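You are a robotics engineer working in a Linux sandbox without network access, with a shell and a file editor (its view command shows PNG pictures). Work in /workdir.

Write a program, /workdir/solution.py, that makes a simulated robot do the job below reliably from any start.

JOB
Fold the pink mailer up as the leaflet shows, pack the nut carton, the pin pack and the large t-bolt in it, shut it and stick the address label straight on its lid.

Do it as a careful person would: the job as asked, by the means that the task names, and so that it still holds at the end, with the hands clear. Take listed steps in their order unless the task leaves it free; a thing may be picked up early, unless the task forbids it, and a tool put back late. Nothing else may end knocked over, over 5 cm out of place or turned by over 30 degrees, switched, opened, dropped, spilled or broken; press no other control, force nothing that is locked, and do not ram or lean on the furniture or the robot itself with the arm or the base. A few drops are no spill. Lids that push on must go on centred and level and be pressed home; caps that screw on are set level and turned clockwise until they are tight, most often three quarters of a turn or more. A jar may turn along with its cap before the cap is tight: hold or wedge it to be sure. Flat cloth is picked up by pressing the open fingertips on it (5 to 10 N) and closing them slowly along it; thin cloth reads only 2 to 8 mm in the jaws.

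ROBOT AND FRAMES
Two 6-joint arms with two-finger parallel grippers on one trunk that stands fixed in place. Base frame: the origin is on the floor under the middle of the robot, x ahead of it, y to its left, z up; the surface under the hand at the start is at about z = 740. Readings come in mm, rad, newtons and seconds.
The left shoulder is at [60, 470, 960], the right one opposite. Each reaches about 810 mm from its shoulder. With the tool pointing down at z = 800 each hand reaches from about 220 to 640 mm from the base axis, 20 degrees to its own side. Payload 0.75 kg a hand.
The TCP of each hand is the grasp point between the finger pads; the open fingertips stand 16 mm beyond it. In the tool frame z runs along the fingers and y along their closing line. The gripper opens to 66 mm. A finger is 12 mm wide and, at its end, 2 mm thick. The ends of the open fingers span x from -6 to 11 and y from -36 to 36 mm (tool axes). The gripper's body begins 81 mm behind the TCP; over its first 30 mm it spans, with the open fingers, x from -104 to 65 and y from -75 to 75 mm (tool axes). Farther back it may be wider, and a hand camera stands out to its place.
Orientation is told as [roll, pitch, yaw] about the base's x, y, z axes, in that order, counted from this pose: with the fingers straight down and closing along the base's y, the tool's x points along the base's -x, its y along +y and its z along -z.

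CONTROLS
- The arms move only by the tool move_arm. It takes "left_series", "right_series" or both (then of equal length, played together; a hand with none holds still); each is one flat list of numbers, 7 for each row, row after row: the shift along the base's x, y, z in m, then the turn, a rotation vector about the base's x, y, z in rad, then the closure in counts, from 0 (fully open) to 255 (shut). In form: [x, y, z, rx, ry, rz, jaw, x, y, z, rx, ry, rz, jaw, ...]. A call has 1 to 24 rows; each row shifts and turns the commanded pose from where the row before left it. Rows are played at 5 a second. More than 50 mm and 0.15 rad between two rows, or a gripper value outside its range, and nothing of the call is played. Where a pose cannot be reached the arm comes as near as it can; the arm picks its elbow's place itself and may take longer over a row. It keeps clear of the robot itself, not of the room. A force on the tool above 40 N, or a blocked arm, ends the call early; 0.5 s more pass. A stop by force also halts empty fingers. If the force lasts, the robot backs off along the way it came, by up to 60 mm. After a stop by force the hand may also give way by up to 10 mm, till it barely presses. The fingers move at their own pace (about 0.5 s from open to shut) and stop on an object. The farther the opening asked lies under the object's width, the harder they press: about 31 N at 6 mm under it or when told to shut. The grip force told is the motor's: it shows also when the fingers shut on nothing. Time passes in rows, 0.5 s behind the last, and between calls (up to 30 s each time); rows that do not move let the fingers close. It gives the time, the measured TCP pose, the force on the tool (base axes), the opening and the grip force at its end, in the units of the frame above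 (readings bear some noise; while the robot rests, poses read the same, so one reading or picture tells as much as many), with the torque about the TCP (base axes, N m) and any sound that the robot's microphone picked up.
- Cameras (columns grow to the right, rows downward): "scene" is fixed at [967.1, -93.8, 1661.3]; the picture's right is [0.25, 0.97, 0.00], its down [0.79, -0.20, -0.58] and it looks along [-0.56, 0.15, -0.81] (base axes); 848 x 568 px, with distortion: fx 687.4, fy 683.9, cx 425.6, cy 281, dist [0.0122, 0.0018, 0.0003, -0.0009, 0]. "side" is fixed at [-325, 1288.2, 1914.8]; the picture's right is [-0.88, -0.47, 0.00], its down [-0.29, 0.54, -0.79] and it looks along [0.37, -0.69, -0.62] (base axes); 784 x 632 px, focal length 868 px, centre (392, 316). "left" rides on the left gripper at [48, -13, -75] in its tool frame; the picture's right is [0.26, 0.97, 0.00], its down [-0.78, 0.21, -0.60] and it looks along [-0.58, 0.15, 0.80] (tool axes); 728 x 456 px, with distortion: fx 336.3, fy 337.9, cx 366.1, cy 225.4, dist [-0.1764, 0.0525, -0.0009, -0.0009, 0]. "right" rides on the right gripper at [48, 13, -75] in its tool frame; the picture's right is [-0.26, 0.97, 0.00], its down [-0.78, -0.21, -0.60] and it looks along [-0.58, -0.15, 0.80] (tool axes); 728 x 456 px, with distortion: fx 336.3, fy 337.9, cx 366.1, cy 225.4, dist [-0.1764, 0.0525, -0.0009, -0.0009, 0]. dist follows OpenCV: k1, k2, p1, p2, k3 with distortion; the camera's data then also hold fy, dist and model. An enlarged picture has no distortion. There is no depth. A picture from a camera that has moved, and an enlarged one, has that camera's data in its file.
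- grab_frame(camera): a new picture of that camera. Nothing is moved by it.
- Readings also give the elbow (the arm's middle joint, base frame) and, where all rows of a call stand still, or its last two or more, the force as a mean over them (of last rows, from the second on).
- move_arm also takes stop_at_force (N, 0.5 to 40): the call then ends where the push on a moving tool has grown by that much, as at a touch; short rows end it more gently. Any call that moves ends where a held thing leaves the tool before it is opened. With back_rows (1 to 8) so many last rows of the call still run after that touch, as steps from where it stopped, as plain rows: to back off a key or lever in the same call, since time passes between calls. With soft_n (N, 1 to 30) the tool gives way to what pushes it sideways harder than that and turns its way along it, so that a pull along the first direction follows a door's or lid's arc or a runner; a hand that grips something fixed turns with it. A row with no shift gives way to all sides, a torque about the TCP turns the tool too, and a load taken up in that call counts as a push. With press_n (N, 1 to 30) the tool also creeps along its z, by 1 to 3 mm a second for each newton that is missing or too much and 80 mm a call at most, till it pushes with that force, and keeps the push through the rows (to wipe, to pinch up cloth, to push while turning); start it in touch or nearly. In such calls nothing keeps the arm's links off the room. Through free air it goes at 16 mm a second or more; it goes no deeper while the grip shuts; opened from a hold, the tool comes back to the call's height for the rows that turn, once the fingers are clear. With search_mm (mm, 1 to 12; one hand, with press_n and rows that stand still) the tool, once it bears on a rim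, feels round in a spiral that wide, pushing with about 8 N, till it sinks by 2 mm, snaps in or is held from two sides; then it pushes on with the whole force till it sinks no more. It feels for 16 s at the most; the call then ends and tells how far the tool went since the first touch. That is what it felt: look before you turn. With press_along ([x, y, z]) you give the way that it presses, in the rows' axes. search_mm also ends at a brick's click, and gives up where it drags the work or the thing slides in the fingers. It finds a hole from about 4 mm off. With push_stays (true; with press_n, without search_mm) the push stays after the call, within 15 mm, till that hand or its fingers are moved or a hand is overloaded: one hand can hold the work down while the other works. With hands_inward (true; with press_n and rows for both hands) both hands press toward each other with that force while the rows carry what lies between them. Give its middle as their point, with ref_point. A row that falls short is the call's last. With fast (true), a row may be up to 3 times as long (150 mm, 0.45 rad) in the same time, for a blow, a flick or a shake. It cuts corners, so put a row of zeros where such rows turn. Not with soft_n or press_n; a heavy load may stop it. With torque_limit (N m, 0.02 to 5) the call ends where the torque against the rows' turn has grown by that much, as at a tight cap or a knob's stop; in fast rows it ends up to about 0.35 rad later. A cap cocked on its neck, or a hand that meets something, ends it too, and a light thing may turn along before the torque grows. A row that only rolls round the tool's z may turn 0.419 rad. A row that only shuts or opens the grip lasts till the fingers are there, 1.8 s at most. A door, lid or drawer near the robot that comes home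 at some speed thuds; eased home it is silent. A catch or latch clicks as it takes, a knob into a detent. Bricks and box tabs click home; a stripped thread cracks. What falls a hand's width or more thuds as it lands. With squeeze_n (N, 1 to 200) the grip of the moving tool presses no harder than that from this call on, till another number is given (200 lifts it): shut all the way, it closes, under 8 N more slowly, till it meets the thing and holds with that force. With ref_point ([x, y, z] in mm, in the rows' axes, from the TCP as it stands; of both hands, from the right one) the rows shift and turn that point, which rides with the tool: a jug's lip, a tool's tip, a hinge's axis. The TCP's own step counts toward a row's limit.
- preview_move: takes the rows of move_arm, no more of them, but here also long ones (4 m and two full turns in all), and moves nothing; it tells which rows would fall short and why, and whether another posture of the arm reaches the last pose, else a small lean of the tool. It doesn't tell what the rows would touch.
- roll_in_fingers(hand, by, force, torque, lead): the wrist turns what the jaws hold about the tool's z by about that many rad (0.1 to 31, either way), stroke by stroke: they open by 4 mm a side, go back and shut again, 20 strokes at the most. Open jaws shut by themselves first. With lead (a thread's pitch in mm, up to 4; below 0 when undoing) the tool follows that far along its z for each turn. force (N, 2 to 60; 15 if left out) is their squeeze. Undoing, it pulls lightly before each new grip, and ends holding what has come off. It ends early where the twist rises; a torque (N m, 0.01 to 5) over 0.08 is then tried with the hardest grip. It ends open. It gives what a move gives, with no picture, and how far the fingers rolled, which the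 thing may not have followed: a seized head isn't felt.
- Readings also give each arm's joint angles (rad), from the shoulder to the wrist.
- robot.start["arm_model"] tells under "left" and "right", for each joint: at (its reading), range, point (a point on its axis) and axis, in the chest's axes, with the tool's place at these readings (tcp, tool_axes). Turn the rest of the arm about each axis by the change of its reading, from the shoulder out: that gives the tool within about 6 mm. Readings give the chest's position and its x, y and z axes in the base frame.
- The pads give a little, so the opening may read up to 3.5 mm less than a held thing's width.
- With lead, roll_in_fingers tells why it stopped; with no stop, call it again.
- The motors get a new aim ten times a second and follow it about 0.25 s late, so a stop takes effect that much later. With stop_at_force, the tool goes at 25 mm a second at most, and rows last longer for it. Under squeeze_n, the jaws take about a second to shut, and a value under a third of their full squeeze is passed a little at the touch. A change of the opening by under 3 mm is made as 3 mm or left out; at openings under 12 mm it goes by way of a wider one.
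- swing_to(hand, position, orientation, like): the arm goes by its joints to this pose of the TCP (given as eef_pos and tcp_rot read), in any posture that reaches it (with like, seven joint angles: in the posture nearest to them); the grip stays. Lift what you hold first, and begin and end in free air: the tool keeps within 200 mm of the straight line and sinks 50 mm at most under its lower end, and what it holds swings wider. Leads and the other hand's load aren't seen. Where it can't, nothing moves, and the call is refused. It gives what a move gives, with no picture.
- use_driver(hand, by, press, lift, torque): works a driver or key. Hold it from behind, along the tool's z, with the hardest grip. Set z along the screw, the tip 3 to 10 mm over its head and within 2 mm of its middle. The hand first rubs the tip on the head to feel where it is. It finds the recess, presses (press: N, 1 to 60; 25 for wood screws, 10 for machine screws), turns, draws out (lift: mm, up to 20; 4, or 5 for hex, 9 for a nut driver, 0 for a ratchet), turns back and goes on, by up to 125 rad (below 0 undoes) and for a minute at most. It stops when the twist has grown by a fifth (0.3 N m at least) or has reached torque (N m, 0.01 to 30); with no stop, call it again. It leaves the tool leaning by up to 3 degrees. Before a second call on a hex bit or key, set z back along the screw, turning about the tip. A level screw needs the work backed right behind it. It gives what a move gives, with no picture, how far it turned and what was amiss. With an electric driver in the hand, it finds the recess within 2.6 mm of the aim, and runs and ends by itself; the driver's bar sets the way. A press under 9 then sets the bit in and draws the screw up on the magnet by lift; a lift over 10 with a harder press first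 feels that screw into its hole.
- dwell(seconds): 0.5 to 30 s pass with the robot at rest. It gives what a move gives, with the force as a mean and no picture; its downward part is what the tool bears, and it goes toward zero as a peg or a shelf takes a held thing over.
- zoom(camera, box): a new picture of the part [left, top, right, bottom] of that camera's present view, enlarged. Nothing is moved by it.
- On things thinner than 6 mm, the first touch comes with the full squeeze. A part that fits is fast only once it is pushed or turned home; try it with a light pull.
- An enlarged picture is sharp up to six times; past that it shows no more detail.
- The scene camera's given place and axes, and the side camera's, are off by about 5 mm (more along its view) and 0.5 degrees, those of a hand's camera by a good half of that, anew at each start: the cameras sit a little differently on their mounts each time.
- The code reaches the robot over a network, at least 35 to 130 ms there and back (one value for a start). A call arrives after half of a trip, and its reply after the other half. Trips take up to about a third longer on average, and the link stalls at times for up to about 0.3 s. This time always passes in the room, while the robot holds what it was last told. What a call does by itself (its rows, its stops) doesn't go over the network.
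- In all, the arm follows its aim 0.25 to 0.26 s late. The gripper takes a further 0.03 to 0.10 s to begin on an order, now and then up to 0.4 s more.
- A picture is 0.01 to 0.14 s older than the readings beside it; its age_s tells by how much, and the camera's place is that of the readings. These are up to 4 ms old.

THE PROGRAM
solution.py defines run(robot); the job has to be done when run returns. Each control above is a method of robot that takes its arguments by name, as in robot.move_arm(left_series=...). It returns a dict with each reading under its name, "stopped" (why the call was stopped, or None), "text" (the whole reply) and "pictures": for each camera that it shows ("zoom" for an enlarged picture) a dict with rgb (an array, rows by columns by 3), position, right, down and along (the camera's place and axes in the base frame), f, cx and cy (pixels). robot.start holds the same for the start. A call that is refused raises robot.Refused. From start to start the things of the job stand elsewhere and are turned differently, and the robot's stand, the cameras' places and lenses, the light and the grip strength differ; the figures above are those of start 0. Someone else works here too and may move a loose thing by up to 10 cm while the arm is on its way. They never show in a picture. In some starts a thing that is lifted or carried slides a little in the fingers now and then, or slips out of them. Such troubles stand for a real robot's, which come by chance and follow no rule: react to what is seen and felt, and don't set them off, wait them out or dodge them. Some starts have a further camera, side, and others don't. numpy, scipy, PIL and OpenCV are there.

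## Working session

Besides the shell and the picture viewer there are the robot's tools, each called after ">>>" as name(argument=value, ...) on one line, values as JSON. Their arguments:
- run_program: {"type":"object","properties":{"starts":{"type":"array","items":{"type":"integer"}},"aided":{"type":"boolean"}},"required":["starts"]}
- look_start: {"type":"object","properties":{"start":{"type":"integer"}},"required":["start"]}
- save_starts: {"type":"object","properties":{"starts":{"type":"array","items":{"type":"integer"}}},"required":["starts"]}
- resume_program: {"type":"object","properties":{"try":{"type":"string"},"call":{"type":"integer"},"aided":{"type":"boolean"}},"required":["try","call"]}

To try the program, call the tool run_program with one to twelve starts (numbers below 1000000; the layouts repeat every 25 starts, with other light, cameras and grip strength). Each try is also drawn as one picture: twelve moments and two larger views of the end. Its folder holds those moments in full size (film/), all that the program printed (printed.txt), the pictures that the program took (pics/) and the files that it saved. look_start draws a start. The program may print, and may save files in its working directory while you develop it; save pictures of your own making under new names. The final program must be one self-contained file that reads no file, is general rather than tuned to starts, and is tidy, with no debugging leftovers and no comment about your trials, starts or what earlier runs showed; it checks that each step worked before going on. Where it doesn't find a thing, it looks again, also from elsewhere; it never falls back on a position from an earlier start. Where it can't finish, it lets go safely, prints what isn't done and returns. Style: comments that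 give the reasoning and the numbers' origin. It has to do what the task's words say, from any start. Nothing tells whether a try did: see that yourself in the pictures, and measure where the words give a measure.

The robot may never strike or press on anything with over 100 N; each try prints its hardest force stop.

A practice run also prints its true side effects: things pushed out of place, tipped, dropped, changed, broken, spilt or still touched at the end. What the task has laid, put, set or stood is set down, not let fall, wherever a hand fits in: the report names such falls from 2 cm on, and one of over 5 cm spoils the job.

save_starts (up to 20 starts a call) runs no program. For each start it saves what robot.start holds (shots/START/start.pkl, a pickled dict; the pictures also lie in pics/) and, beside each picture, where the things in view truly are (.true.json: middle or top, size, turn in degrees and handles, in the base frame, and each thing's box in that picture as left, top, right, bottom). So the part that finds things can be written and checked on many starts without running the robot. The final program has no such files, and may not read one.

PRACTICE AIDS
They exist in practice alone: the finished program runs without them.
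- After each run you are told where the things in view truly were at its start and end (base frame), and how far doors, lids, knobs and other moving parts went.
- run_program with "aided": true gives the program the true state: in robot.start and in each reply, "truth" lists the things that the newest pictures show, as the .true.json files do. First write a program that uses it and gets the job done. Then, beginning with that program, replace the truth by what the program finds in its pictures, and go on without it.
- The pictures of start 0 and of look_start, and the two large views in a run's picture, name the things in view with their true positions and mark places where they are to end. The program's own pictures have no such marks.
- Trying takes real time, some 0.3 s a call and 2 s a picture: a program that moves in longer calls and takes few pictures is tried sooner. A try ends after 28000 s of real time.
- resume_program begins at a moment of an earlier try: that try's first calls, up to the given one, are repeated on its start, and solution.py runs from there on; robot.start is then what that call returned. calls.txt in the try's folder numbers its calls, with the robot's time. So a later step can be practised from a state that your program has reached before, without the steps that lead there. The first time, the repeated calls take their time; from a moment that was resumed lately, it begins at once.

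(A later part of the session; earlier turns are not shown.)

```bash
cd /workdir && ls && wc -l src/*.py && cat build.sh
```

```text
__pycache__
an1.py
an2.py
an20.py
an3.py
an4.py
an5.py
an6.py
an7.py
an8.py
an9.py
base.py
build.sh
cal.pkl
cal1.pkl
cal1.py
cal2.py
cal3.py
cp0_cal.pkl
e1.py
e10.py
e11.py
e12.py
e13.py
e14.py
e15.py
e16.py
e17.py
e18.py
e19.py
e2.py
e20.py
e21.py
e22.py
e23.py
e24.py
e25.py
e26.py
e27.py
e28.py
e29.py
e3.py
e30.py
e31.py
e32.py
e33.py
e4.py
e40.py
e5.py
e6.py
e7.py
e8.py
e9.py
ed.py
feas.py
hp.py
hp2.py
last.sh
lib.py
mock.py
model.py
montage.py
mos.py
ov.py
pics
rooms.pkl
runs
seq.py
shots
solution.py
src
src_0500
start0
summ.py
summ2.py
t1.py
t2.py
t3.py
t_fit.py
t_rough.py
t_things.py
top.py
v
vv.py
why.py
   175 src/a_geom.py
   208 src/b_rig.py
   121 src/c_flat.py
    91 src/d_mailer.py
   142 src/d_see.py
   220 src/e_plan.py
   195 src/e_things.py
   183 src/e_view.py
   419 src/f_fold.py
   232 src/g_pack.py
   119 src/h_label.py
   236 src/i_main.py
   135 src/z_dev.py
  2476 total
#!/bin/bash
# build.sh 'python code setting DEV' [TRY CALL]
cd /workdir; cat src/[a-y]_*.py src/z_dev.py > solution.py
if [ -n "$3" ]; then python3 -c "
import base64,sys,pickle,glob,zlib
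S=pickle.load(open(glob.glob('runs/$2*/states.pkl')[0],'rb'))
if $3 not in S: print('have',sorted(S),file=sys.stderr)
print('import base64,zlib\nSTATE=pickle.loads(zlib.decompress(base64.b64decode(%r)))'%base64.b64encode(zlib.compress(S[$3])))" >> solution.py
else echo "STATE=None" >> solution.py; fi
echo "$1" >> solution.py; python3 -m py_compile solution.py; python3 -m pyflakes solution.py 2>/dev/null | grep -i "undefined"
```

```bash
cd /workdir && cat src/i_main.py src/z_dev.py
```

```text
# ---------------------------------------------------------------------------------------------
# Sliding the mailer to where the hands have room for their work.
# ---------------------------------------------------------------------------------------------
def part_way(start, end, share):
    return Frame(*(start.origin + share * (end.origin - start.origin))[:2], start.yaw + share * wrap(end.yaw - start.yaw))


def distance(a, b):
    """How far the outer parts of the mailer move between two frames."""
    return np.linalg.norm(a.origin - b.origin) + 130 * abs(wrap(a.yaw - b.yaw))


def carried(way, start, end, push=(0, 0, 0)):
    return Way(end(start.local(way.tip)), end.axes @ start.axes.T @ way.axes, way.jaw, push)


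def is_boxed(mailer):
    return min(mailer.angles[side + ' outer'] for side in SIDE) > 80


def slide(rig, mailer, goal):
    """Two hands slide the flat card by pressing on it, as fingers cling to it better than the table
    does (0.4 of the load). One hand takes the finished box by a side wall."""
    start, boxed = mailer.frame, is_boxed(mailer)
    spots = on_own_side((5, 115), (-25, 120), (20, 60), *[(165, 55), (80, 55)] * (mailer.angles['back'] < 3))
    holds = {hand: wall_pinch(mailer, hand) if boxed else Press(mailer, spots, 10) for hand in SIDE}

    def plans(hand, others=(), count=1, limit=9.0):
        def stroke(option):
            ways = holds[hand].stroke(hand, option)
            return ways + [carried(way, start, goal) for way in (ways[-1], ways[0])]
        return choices(rig, hand, holds[hand].options(hand), stroke, mailer.cloud(holds[hand].touched), others, count, limit)

    if boxed:
        grips = dict(sorted(((hand, plan) for hand in SIDE for plan in plans(hand)), key=lambda each: each[1].cost)[:1])
    else:
        hand, first, second = best_pair(rig, ['left'], lambda hand: plans(hand, count=4),
                                        lambda hand, others, limit: next(iter(plans(hand, others, 1, limit)), None), 'mailer', 12)
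        grips = {hand: first, other_hand(hand): second}
    if not grips:
        raise Trouble('the hands cannot get at the box')
    paths = {}
    for hand, plan in grips.items():
        way = plan.poses[-3].way
        travel(rig, hand, plan.poses[0].q, way.jaw, mailer.cloud())
        holds[hand].take(rig, hand, way)
        pull = 0.4 * unit(carried(way, start, goal).tip - way.tip + 1e-6)
        paths[hand] = [carried(way, start, part_way(start, goal, share), (0, 0, 0) if boxed else 10 * (pull - UP))
                       for share in np.linspace(0, 1, 7)]
    rig.move(paths, step=7, free=False, rest=2)
    for hand in grips:
        holds[hand].release(rig, hand)
    set_lookouts(rig, goal)


def route(rig, mailer, goal):
    """Frames by way of which the mailer gets to the goal without meeting anything, or None."""
    start = mailer.frame
    rims = np.vstack([start.local(mailer.point(name, RIMS[name])) for name in PANELS])
    least = min(rig.room.gap(start(rims)) - 2, 6)
    if rig.room.gap(goal(rims)) < 10:
        return None
    (x0, y0), (x1, y1) = start.origin[:2], goal.origin[:2]
    for corners in ([], [(x0, y0, goal.yaw)], [(x1, y1, start.yaw)], [(x0, y1, goal.yaw)], [(x1, y0, start.yaw)]):
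        frames = [start, *(Frame(*corner) for corner in corners), goal]
        if all(rig.room.gap(part_way(a, b, share)(rims)) >= least for a, b in zip(frames, frames[1:]) for share in np.linspace(0, 1, 9)):
            return frames[1:]


def slide_to(rig, mailer, goal):
    for frame in route(rig, mailer, goal):
        for _ in range(6):
            left = distance(mailer.frame, frame)
            if left < 9:
                break
            end = part_way(mailer.frame, frame, 1 / np.ceil(left / 110))
            slide(rig, mailer, end)
            mailer = survey(rig, Mailer(end, mailer.angles), {})
    return mailer


# ---------------------------------------------------------------------------------------------
# The job.
# ---------------------------------------------------------------------------------------------
class Step:
    """acts: the ways to do it, as functions of the rig and the mailer. It is done when the panel of
    its name stands at `least` degrees or more; `usual` are the angles that it should leave, and
    `loose` the ranges of those that are measured after it."""

    def __init__(self, what, acts, panel=None, least=None, usual=(), loose=()):
        self.what, self.acts, self.panel, self.least, self.usual, self.loose = what, acts, panel, least, dict(usual), dict(loose)
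        self.attempts, self.finished = 0, False

    def done(self, mailer):
        return mailer.angles[self.panel] >= self.least if self.panel else self.finished


def bend(what, panel, least, usual, *acts, loose=()):
    return Step(f'{what} the {panel}', acts, panel, least, {panel: usual}, {panel: (-9, min(usual + 30, 111)), **dict(loose)})


def on(side, act):
    return lambda rig, m: act(rig, side, m)


def by_either_hand(act):
    return [on(hand, act) for hand in SIDE]


def creasing_steps():
    def lift(name, least, usual, *how):
        return bend('lift', name, least, usual, lambda rig, m: pinch_lift(rig, m, name, *how))

    steps = [lift(side + ' inner', 12, 20, 56.8, (0,), 5.5, 45, 10) for side in SIDE]
    steps += [lift('front', 6.5, 10, 58.3, (-40, 40, -65, 65), 3.5, 30, 12),
              bend('fold', 'front', 72, 85, fold_front, loose={side + ' front ear': (-30, 12) for side in SIDE})]
    for side in SIDE:
        steps += [lift(side + ' back ear', 8, 15, 49, (0,), 12, 35, 9), bend('fold', side + ' back ear', 80, 92, on(side, fold_back_ear))]
    return steps + [bend('raise', 'back', 36, 45, *by_either_hand(raise_back))]


def forming_steps():
    steps = [bend('fold', side + ' front ear', 80, 92, on(side, fold_front_ear), loose={'front': (66, 99)}) for side in SIDE]
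    return steps + [Step('form the box', by_either_hand(form_box), usual={**finished_side('left'), **finished_side('right')},
                         loose={'lid': (-12, 12)})]


def packing_steps():
    return [Step(f'pack the {item.name}', [lambda rig, m, item=item: pack(rig, m, item)]) for item in ITEMS]


def shutting_steps():
    def flap(hand):
        return lambda rig, m: fold_on_lid(rig, hand, m, 'flap', [(215.5, v * SIDE[hand]) for v in (30, 45)], 40,
                                          LidPinch(m, other_hand(hand)), 118, 2)

    def wing(hand):
        return lambda rig, m: fold_on_lid(rig, hand, m, hand + ' wing', [(u, 77.5 * SIDE[hand]) for u in (150, 158)], 36,
                                          wall_pinch(m, other_hand(hand)), 175, 0)

    upright = {'lid': (-12, 24)}
    return [bend('fold', 'flap', 45, 63, *map(flap, SIDE), loose=upright),
            *(bend('fold', side + ' wing', 80, 88, wing(side), loose=upright) for side in SIDE),
            bend('lower', 'lid', 28, 42, lower_lid, loose={'flap': (42, 90)}),
            Step('shut the lid', [shut_lid], 'lid', 86, {'lid': 90, 'flap': 90}, {'lid': (30, 96), 'flap': (42, 99)}),
            Step('stick the label on', [stick_label]), Step('press the label down', [press_label])]


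def rehearse(rig, mailer, step):
    """The cost of the cheapest way to do a step, and that way."""
    best = np.inf, None
    for act in step.acts:
        rehearsal = Rehearsal(rig, mailer.frame)
        try:
            act(rehearsal, mailer)
        except Trouble:
            continue
        if rehearsal.cost < best[0]:
            best = rehearsal.cost, act
    return best


def best_place(rig, mailer, steps):
    """Where the most of the steps can be done one after the other, at the least cost."""
    def worth(frame):
        state, total = Mailer(frame, mailer.angles), 0.0
        for step in steps:
            cost = rehearse(rig, state, step)[0]
            if cost == np.inf:
                break
            total, state = total + 10 - cost ** 2 / 10, state.bent(step.usual)
        return total

    def promise(frame):
        x, y = frame.origin[:2]
        return ((x - 380) / 45) ** 2 + (y / 80) ** 2 + (frame.yaw / 0.3) ** 2 + distance(frame, mailer.frame) / 200

    frames = [Frame(x, y, rad(yaw)) for x in range(300, 421, 10) for y in range(-200, 101, 10) for yaw in range(-36, 37, 4)]
    tried = [(worth(mailer.frame) + 2, mailer.frame)]
    for frame in sorted(frames, key=promise):
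        if len(tried) > 10 or max(total for total, _ in tried) > 8.5 * len(steps):
            break
        if all(distance(frame, other) > 30 for _, other in tried[1:]) and route(rig, mailer, frame):
            tried.append((worth(frame), frame))
    return max(tried, key=lambda each: each[0])[1]


def withdraw(rig):
    """After trouble: lets go and lifts the hands off the work."""
    for hand, arm in rig.arms.items():
        arm.stop()
        arm.load = NO_LOAD
        if arm.goal.tip[2] < TABLE + 190:
            try:
                let_go(rig, hand, min(arm.opening + 14, 66), 60 * unit(UP - arm.goal.axes[:, 2]))
            except Trouble as trouble:
                print(trouble)


def work_through(rig, mailer, steps):
    """Does the first step that is not done, looks at the result, and so on till all are done."""
    settled = False
    while left := [step for step in steps if not step.done(mailer)]:
        step, usual = left[0], {}
        step.attempts += 1
        if step.attempts > 5:
            raise Trouble(f'could not {step.what}')
        try:
            act = settled and rehearse(rig, mailer, step)[1]
            if not act:
                goal, settled = best_place(rig, mailer, left), True
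                if goal is not mailer.frame:
                    mailer = slide_to(rig, mailer, goal)
                act = rehearse(rig, mailer, step)[1] or step.acts[0]
            act(rig, mailer)
            step.finished, usual = True, step.usual
        except Trouble as trouble:
            print(f'{step.what}: {trouble}')
            withdraw(rig)
        mailer = survey(rig, mailer.bent(usual), step.loose)
    return mailer


def run(robot):
    rig, stages = Rig(robot), [creasing_steps(), forming_steps(), packing_steps(), shutting_steps()]
    try:
        mailer, views = calibrate(rig)
        look_round(rig, mailer, views)
        mailer = survey(rig, mailer, {})
        for steps in stages:
            mailer = work_through(rig, mailer, steps)
    except (Trouble, robot.Refused) as trouble:
        print(f'Giving up: {trouble}. Not done:', ', '.join(step.what for steps in stages for step in steps if not step.finished))
        withdraw(rig)

# ------------------------------------------------------------------ DEV ONLY
import pickle, time, sys
np.set_printoptions(precision=1, suppress=True, linewidth=200)
class Spy:
    def __init__(s, robot):
        s._r=robot; s.start=robot.start; s.Refused=robot.Refused; s.n=0; s.truth={}; s.t=0; s._truth(robot.start)
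    def _truth(s,r):
        for t in r.get('truth') or []: s.truth[t['name'].replace('pink mailer ','')]=dict(t,call=s.n)
    def __getattr__(s,name):
        f=getattr(s._r,name)
        def g(**k):
            r=f(**k); s.n+=1; s._truth(r); s.t=r.get('time_s',s.t); s.last=r
            for l in r['text'].split('\n'):
                if any(x in l for x in('short','stopped','sound','hear','click','thud','slip','left the')): LOG('   ! call',s.n,l[:130])
            return r
        return g
LOGS=[]; STEPS=[]; STATES={}; DEV=dict(snap=(),stop=None,echo=False,mm=150,cams=('scene',),keep=False); CAMS={}; RIG=[]
def LOG(*a):
    LOGS.append(' '.join(map(str,a)))
    if DEV['echo']: _print(*a)
_print=print
def print(*a): LOGS.append('>> '+' '.join(map(str,a))); _print('[%d]'%RIG[0].robot.n,*a)
TN={'front':'front wall','back':'back wall','lid':'lid','flap':'tuck flap'}
for _s in SIDE: TN.update({_s+' front ear':_s+' front ear',_s+' back ear':_s+' back ear',_s+' outer':_s+' outer wall',_s+' top':_s+' wall top',_s+' inner':_s+' inner wall',_s+' wing':_s+' lid wing'})
def AB(n): return ''.join(w[0] for w in n.split()) if ' ' in n else n
def true_frame(spy): m=spy.truth['pink mailer']; return Frame(*m['centre'][:2],rad(m['yaw']+90))
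def angles(spy,fresh=3,M=None,loose=()):
    if 'pink mailer' not in spy.truth: return ' '.join('%s=%d'%(AB(k),M.angles[k]) for k in loose)
    m=spy.truth['pink mailer']; out='true (%d %d %d) t%s'%(*m['centre'][:2],m['yaw']+90,m['tilt'])
    for k,n in TN.items():
        t=spy.truth.get(n); t=t['now'] if t and t['call']>spy.n-fresh else None
        if M is None:
            if t is not None and abs(t)>1.5 and (abs(t-90)>2.6 or k in('lid','flap')): out+=' %s=%d'%(AB(k),t)
        elif k in loose or (t is not None and abs(t-M.angles[k])>3.5): out+=' %s=%d/%s'%(AB(k),M.angles[k],'?' if t is None else int(t))
    return out
def err(rig,h):
    a=rig[h]; p,R=a.pose(); return '%s dP %s F %s op %.1f'%(h[0],p-a.goal.tip,a.force.round(),a.opening)
def snap(rig,name,point,mm,cams):
    spy=rig.robot
    for cam in cams:
        if cam in SIDE: rgb=spy.grab_frame(camera=cam)['pictures'][cam]['rgb']
        elif cam in CAMS:
            c=Camera(CAMS[cam]); u=c.project(point); h=mm*c.focal[0]/((point-c.place)@c.axes[:,2]); H,W=c.rgb.shape[:2]; w=h*W/H
            l=np.clip(u[0]-w,0,W-2*w);t=np.clip(u[1]-h,0,H-2*h)
            rgb=spy.zoom(camera=cam,box=[int(x) for x in(l,t,l+2*w,t+2*h)])['pictures']['zoom']['rgb']
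        else: continue
        cv2.imwrite('s_%04d_%s_%s.jpg'%(spy.n,name,cam),rgb[...,::-1])
THINGS={t.name:t for t in(BOARD,FEEDER,*ITEMS)}
def fr(f): return (*f.origin[:2],f.yaw,f.origin[2])
def save(rig,M):
    STATES[rig.robot.n]=pickle.dumps(dict(n=rig.robot.n,arms={h:{k:(dict(v.__dict__) if isinstance(v,Way) else v) for k,v in a.__dict__.items() if k!='eye'} for h,a in rig.arms.items()},
        M=(fr(M.frame),M.angles),frames={t.name:fr(f) for t,f in rig.room.frames.items()},clutter=np.packbits(rig.room.clutter),done=[s.what for s in STEPS if s.finished],cams={k:dict(v,rgb=np.zeros(v['rgb'].shape[:2]+(0,),'u1')) for k,v in CAMS.items()}))
class Stop(Exception): pass
def wrap_(name,after):
    f=globals()[name]
    def g(rig,*a,**k):
        r=f(rig,*a,**k)
        if rig.real: after(rig,r,sys._getframe(1).f_code.co_name,*a,**k)
        return r
    globals()[name]=g
def _survey(rig,M,caller,old,loose,*a):
    LOG('%4d %4.0fs seen (%.1f %.1f %.1f)'%(rig.robot.n,rig.robot.t,*M.frame.origin[:2],np.degrees(M.frame.yaw)),angles(rig.robot,3,M,loose),'sh',SH[-1])
    DEV['M']=M
    if caller in('work_through','run','slide_to'): save(rig,M)
wrap_('survey',_survey)
SH=[0]; _fit=fit_mailer
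def fit_mailer(cams,M,loose):
    r=_fit(cams,M,loose); SH.append([round(float(s.share(r[0])),2) for s in r[1]]); spy=RIG[0].robot
    if DEV['keep'] or min(SH[-1])<.8: pickle.dump(dict(cams=[(c.picture,c.place,c.axes) for c in cams],M=(fr(M.frame),M.angles),loose=loose,truth=spy.truth),open('view_%04d.pkl'%spy.n,'wb'))
    return r
_o=lambda c:(np.round(np.hstack(c.option),2).tolist(),round(float(c.cost),1))
wrap_('best_hand',lambda rig,r,c,hands,o,s,card,what,*a,**k:LOG('     plan',what,r[0][0],_o(r[1])))
wrap_('best_pair',lambda rig,r,c,hands,f,s,what,*a:LOG('     plan',what,r[0][0],_o(r[1]),_o(r[2])))
wrap_('best_place',lambda rig,r,c,M,steps:LOG('  PLACE',r.origin[:2].round(),round(np.degrees(r.yaw))))
def _loc(rig,F,c,M,th,*a,**k):
    t=rig.robot.truth.get({'board':'sample board','label':'address label'}.get(th.name,th.name)); P=F(40,0,0) if th is FEEDER else F.origin
    LOG('%4d located'%rig.robot.n,th.name,P,round(np.degrees(F.yaw)),t and (t['centre'],t['yaw']+(90 if th is FEEDER else -90),t['tilt']))
wrap_('locate',_loc)
wrap_('seen_again',lambda rig,F,c,h,th,old:_loc(rig,F,c,None,th) or LOG('      shift',old.local(F.origin)))
_fa=fit_arms
def fit_arms(*a):
    r=_fa(*a); LOG('calibrated',r[1].round(),r[0].origin,'%.1f'%np.degrees(r[0].yaw)); return r
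_si=Step.__init__
def _init(s,what,acts,*a,**k):
    def w(act):
        def g(rig,M):
            if rig.real:
                if DEV['stop'] and DEV['stop'] in what: raise Stop
                LOG('%4d =='%rig.robot.n,what,s.attempts); DEV['now']=what
            return act(rig,M)
        return g
    _si(s,what,[w(x) for x in acts],*a,**k); STEPS.append(s)
Step.__init__=_init
_mv=Rig.move
def _move(rig,paths,*a,**k):
    try: _mv(rig,paths,*a,**k)
    except Trouble:
        if rig.real:
            f=sys._getframe(1); LOG('   trouble in',f.f_code.co_name,f.f_lineno,*[(err(rig,h),rig[h].pose()[0]) for h in SIDE]); snap(rig,'trouble',rig[list(paths)[0]].pose()[0],150,('scene','side'))
        raise
    f=sys._getframe(1)
    if rig.real and any(x==f.f_code.co_name or x=='%s:%d'%(f.f_code.co_name,f.f_lineno) for x in DEV['snap']) and DEV.get('in','') in DEV.get('now',''):
        h=list(paths)[0]; snap(rig,f.f_code.co_name,rig[h].pose()[0],DEV['mm'],[h if c=='hand' else c for c in DEV['cams']]); LOG('%4d    '%rig.robot.n,f.f_code.co_name,f.f_lineno,angles(rig.robot,len(DEV['cams'])),err(rig,h))
Rig.move=_move
_ri=Rig.__init__
def _rinit(rig,robot): _ri(rig,robot); RIG.append(rig)
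Rig.__init__=_rinit
def restore(robot,st):
    rig=Rig(robot); robot.n=st['n']; CAMS.update(st['cams'])
    for h,d in st['arms'].items():
        for k,v in d.items():
            if k=='goal': w=Way(); w.__dict__.update(v); v=w
            setattr(rig[h],k,v)
    rig.room=Room({THINGS[n]:Frame(*f) for n,f in st['frames'].items()},np.unpackbits(st['clutter']).reshape(CELLS.shape[:2]))
    return rig,Mailer(Frame(*st['M'][0]),st['M'][1])
def resumed(robot):
    rig,M=restore(robot,STATE); stages=[creasing_steps(),forming_steps(),packing_steps(),shutting_steps()]
    for s in STEPS: s.finished=s.what in STATE['done']
    if DEV.get('stay',1):
        bp=best_place; n=[0]
        def first(rig,M,steps):
            n[0]+=1; return M.frame if n[0]==1 and rehearse(rig,M,steps[0])[1] else bp(rig,M,steps)
        globals()['best_place']=first
    try:
        for steps in stages: M=work_through(rig,M,steps)
    except Trouble as t: print('giving up',t); withdraw(rig)
_run=run
def run(robot):
    robot=Spy(robot); CAMS.update({k:v for k,v in robot.start['pictures'].items() if k not in SIDE}); t=time.process_time()
    try: (DEV.get('run') or (resumed if STATE else _run))(robot)
    except Stop: pass
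    finally:
        pickle.dump(STATES,open('states.pkl','wb')); pickle.dump(robot.truth,open('truth.pkl','wb')); open('log.txt','w').write('\n'.join(LOGS)+'\n')
        _print('end: call',robot.n,'t %.0f cpu %.0f'%(robot.t,time.process_time()-t),'retries',[(s.what,s.attempts) for s in STEPS if s.attempts>1],'last',DEV.get('now'))
```

>>> run_program(starts=[0,1], aided=true)

```text
start 0: the program crashed; ended at 532 s after 228 calls; force stops 0; side effects: none; picture: runs/051_start0/film.png
truly, at the start (base frame, mm): pink mailer middle [361.0, 2.0, 741.0], turned -93.0 degrees; nut carton middle [427.0, 401.0, 760.0], turned 60.0 degrees; pink mailer inside top [365.0, 2.0, 742.0], turned -93.0 degrees; pin pack middle [395.0, 338.0, 761.0], turned 60.0 degrees; large t-bolt middle [462.0, 461.0, 760.0], turned 60.0 degrees; address label middle [299.0, -318.0, 815.0], turned -76.0 degrees; pink mailer front wall middle [279.0, 7.0, 741.0], turned to 0.0 degrees (shut 90.0, open 0.0); pink mailer right outer wall middle [355.0, -112.0, 741.0], turned to -0.0 degrees (shut 90.0, open 0.0); pink mailer back wall middle [444.0, -2.0, 741.0], turned to -0.0 degrees (shut 90.0, open 0.0); pink mailer right front ear middle [275.0, -100.0, 741.0], turned to -0.0 degrees (shut 90.0, open 0.0); pink mailer right wall top middle [353.0, -144.0, 741.0], turned to 0.0 degrees (shut 90.0, open 0.0); pink mailer right back ear middle [436.0, -108.0, 741.0], turned to 0.0 degrees (shut 90.0, open 0.0); pink mailer right inner wall middle [352.0, -174.0, 741.0], turned to 0.0 degrees (shut 90.0, open 0.0); pink mailer left outer wall middle [367.0, 117.0, 741.0], turned to -0.0 degrees (shut 90.0, open 0.0); pink mailer left front ear middle [286.0,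 113.0, 741.0], turned to -0.0 degrees (shut 90.0, open 0.0); pink mailer left back ear middle [447.0, 105.0, 741.0], turned to 0.0 degrees (shut 90.0, open 0.0)
truly, at the end (base frame, mm): pink mailer middle [369.0, 5.0, 741.0], turned -93.0 degrees; nut carton middle [427.0, 401.0, 760.0], turned 60.0 degrees; pink mailer inside top [373.0, 4.0, 742.0], turned -93.0 degrees; pin pack middle [395.0, 338.0, 761.0], turned 60.0 degrees; large t-bolt middle [462.0, 461.0, 760.0], turned 60.0 degrees; address label middle [299.0, -318.0, 815.0], turned -76.0 degrees; label feeder middle [341.0, -308.0, 777.0], turned -76.0 degrees; pink mailer left inner wall middle [378.0, 180.0, 751.0], turned to 18.5 degrees (shut 90.0, open 0.0); pink mailer right inner wall middle [360.0, -171.0, 750.0], turned to 17.4 degrees (shut 90.0, open 0.0); pink mailer left front ear middle [318.0, 114.0, 768.0], turned to -0.6 degrees (shut 90.0, open 0.0); pink mailer right front ear middle [307.0, -99.0, 768.0], turned to -0.6 degrees (shut 90.0, open 0.0); pink mailer left wall top middle [376.0, 151.0, 741.0], turned to 1.1 degrees (shut 90.0, open 0.0); pink mailer right wall top middle [362.0, -142.0, 741.0], turned to 0.0 degrees (shut 90.0, open 0.0); pink mailer left outer wall middle [375.0, 119.0, 741.0], turned to -0.0 degrees (shut 90.0, open 0.0); pink mailer right back ear middle [422.0, -82.0, 777.0], turned to 89.2 degrees (shut 90.0, open 0.0); pink mailer right outer wall middle [363.0, -110.0, 741.0], turned to -0.0 degrees (shut 90.0, open 0.0)
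truly, parts that move: pink mailer front wall turns from 90 (shut) to 0 (open) degrees: 0 at the start, 0 to 143.5 on the way, 84.6 at the end; pink mailer right outer wall turns from 90 (shut) to 0 (open) degrees: -0 at the start, -0.1 to -0 on the way, -0 at the end; pink mailer back wall turns from 90 (shut) to 0 (open) degrees: -0 at the start, -0 to 64.1 on the way, 43.8 at the end; pink mailer right front ear turns from 90 (shut) to 0 (open) degrees: -0 at the start, -11.4 to -0 on the way, -0.6 at the end; pink mailer right wall top turns from 90 (shut) to 0 (open) degrees: 0 at the start, 0 to 4.8 on the way, 0 at the end; pink mailer right back ear turns from 90 (shut) to 0 (open) degrees: 0 at the start, 0 to 172 on the way, 89.2 at the end; pink mailer right inner wall turns from 90 (shut) to 0 (open) degrees: 0 at the start, 0 to 43.1 on the way, 17.4 at the end; pink mailer left outer wall turns from 90 (shut) to 0 (open) degrees: -0 at the start, -0.1 to 2.1 on the way, -0 at the end
end: call 228 t 532 cpu 110 retries [] last raise the back
Traceback (most recent call last):
  File "solution.py", line 2472, in run
    try: (DEV.get('run') or (resumed if STATE else _run))(robot)
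         ~~~~~~~~~~~~~~~~~~~~~~~~~~~~~~~~~~~~~~~~~~~~~~~~^^^^^^^
  File "solution.py", line 2338, in run
    mailer = work_through(rig, mailer, steps)
  File "solution.py", line 2320, in work_through
    mailer = slide_to(rig, mailer, goal)
  File "solution.py", line 2184, in slide_to
    slide(rig, mailer, end)
    ~~~~~^^^^^^^^^^^^^^^^^^
  File "solution.py", line 2132, in slide
    spots = on_own_side((5, 115), (-25, 120), (20, 60), *[(165, 55), (80, 55)] * (mailer.angles['back'] < 3))
                                                         ~~~~~~~~~~~~~~~~~~~~~~^~~~~~~~~~~~~~~~~~~~~~~~~~~~~
TypeError: can't multiply sequence by non-int of type 'numpy.bool'

start 1: the program crashed; ended at 566 s after 257 calls; force stops 0; side effects: none; picture: runs/051_start1/film.png
truly, at the start (base frame, mm): pink mailer middle [387.0, -165.0, 741.0], turned -108.0 degrees; nut carton middle [470.0, 222.0, 760.0], turned -10.0 degrees; pink mailer inside top [391.0, -166.0, 742.0], turned -108.0 degrees; pin pack middle [400.0, 230.0, 761.0], turned -10.0 degrees; large t-bolt middle [538.0, 210.0, 760.0], turned -10.0 degrees; address label middle [389.0, -475.0, 815.0], turned -61.0 degrees; pink mailer front wall middle [309.0, -140.0, 741.0], turned to 0.0 degrees (shut 90.0, open 0.0); pink mailer right front ear middle [277.0, -242.0, 741.0], turned to -0.0 degrees (shut 90.0, open 0.0); pink mailer right outer wall middle [352.0, -274.0, 741.0], turned to -0.0 degrees (shut 90.0, open 0.0); pink mailer left front ear middle [343.0, -38.0, 741.0], turned to -0.0 degrees (shut 90.0, open 0.0); pink mailer right wall top middle [342.0, -304.0, 741.0], turned to 0.0 degrees (shut 90.0, open 0.0); pink mailer left outer wall middle [422.0, -55.0, 741.0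], turned to -0.0 degrees (shut 90.0, open 0.0); pink mailer back wall middle [465.0, -190.0, 741.0], turned to -0.0 degrees (shut 90.0, open 0.0); pink mailer right inner wall middle [333.0, -333.0, 741.0], turned to 0.0 degrees (shut 90.0, open 0.0); pink mailer right back ear middle [431.0, -291.0, 741.0], turned to 0.0 degrees (shut 90.0, open 0.0); pink mailer left wall top middle [432.0, -26.0, 741.0], turned to 0.0 degrees (shut 90.0, open 0.0)
truly, at the end (base frame, mm): pink mailer middle [372.0, -34.0, 741.0], turned -91.0 degrees; nut carton middle [470.0, 222.0, 760.0], turned -10.0 degrees; pink mailer inside top [376.0, -34.0, 742.0], turned -91.0 degrees; pin pack middle [400.0, 230.0, 761.0], turned -10.0 degrees; large t-bolt middle [538.0, 210.0, 760.0], turned -10.0 degrees; address label middle [389.0, -475.0, 815.0], turned -61.0 degrees; pink mailer left inner wall middle [375.0, 142.0, 750.0], turned to 17.0 degrees (shut 90.0, open 0.0); pink mailer left front ear middle [317.0, 74.0, 768.0], turned to -0.7 degrees (shut 90.0, open 0.0); pink mailer right inner wall middle [369.0, -209.0, 750.0], turned to 18.2 degrees (shut 90.0, open 0.0); pink mailer left wall top middle [375.0, 113.0, 741.0], turned to 0.4 degrees (shut 90.0, open 0.0); pink mailer right front ear middle [313.0, -139.0, 768.0], turned to -0.7 degrees (shut 90.0, open 0.0); pink mailer left back ear middle [431.0, 47.0, 777.0], turned to 94.4 degrees (shut 90.0, open 0.0); pink mailer left outer wall middle [374.0, 81.0, 741.0], turned to 0.0 degrees (shut 90.0, open 0.0); pink mailer right wall top middle [369.0, -180.0, 741.0], turned to -0.0 degrees (shut 90.0, open 0.0); pink mailer left lid wing middle [508.0, 63.0, 818.0], turned to 1.2 degrees (shut 90.0, open 0.0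); sample board middle [470.0, 222.0, 749.0], turned -10.0 degrees
truly, parts that move: pink mailer front wall turns from 90 (shut) to 0 (open) degrees: 0 at the start, 0 to 142.3 on the way, 83.9 at the end; pink mailer right front ear turns from 90 (shut) to 0 (open) degrees: -0 at the start, -9 to 0.4 on the way, -0.7 at the end; pink mailer right outer wall turns from 90 (shut) to 0 (open) degrees: -0 at the start, -0.1 to 0.1 on the way, -0.1 at the end; pink mailer left front ear turns from 90 (shut) to 0 (open) degrees: -0 at the start, -9 to 0.2 on the way, -0.7 at the end; pink mailer right wall top turns from 90 (shut) to 0 (open) degrees: 0 at the start, 0 to 0.6 on the way, -0 at the end; pink mailer left outer wall turns from 90 (shut) to 0 (open) degrees: -0 at the start, -0.1 to 1.7 on the way, 0 at the end; pink mailer back wall turns from 90 (shut) to 0 (open) degrees: -0 at the start, -0.5 to 64.2 on the way, 43.7 at the end; pink mailer right inner wall turns from 90 (shut) to 0 (open) degrees: 0 at the start, 0 to 43.9 on the way, 18.2 at the end
end: call 257 t 566 cpu 93 retries [] last raise the back
Traceback (most recent call last):
  File "solution.py", line 2472, in run
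    try: (DEV.get('run') or (resumed if STATE else _run))(robot)
         ~~~~~~~~~~~~~~~~~~~~~~~~~~~~~~~~~~~~~~~~~~~~~~~~^^^^^^^
  File "solution.py", line 2338, in run
    mailer = work_through(rig, mailer, steps)
  File "solution.py", line 2320, in work_through
    mailer = slide_to(rig, mailer, goal)
  File "solution.py", line 2184, in slide_to
    slide(rig, mailer, end)
    ~~~~~^^^^^^^^^^^^^^^^^^
  File "solution.py", line 2132, in slide
    spots = on_own_side((5, 115), (-25, 120), (20, 60), *[(165, 55), (80, 55)] * (mailer.angles['back'] < 3))
                                                         ~~~~~~~~~~~~~~~~~~~~~~^~~~~~~~~~~~~~~~~~~~~~~~~~~~~
TypeError: can't multiply sequence by non-int of type 'numpy.bool'
```

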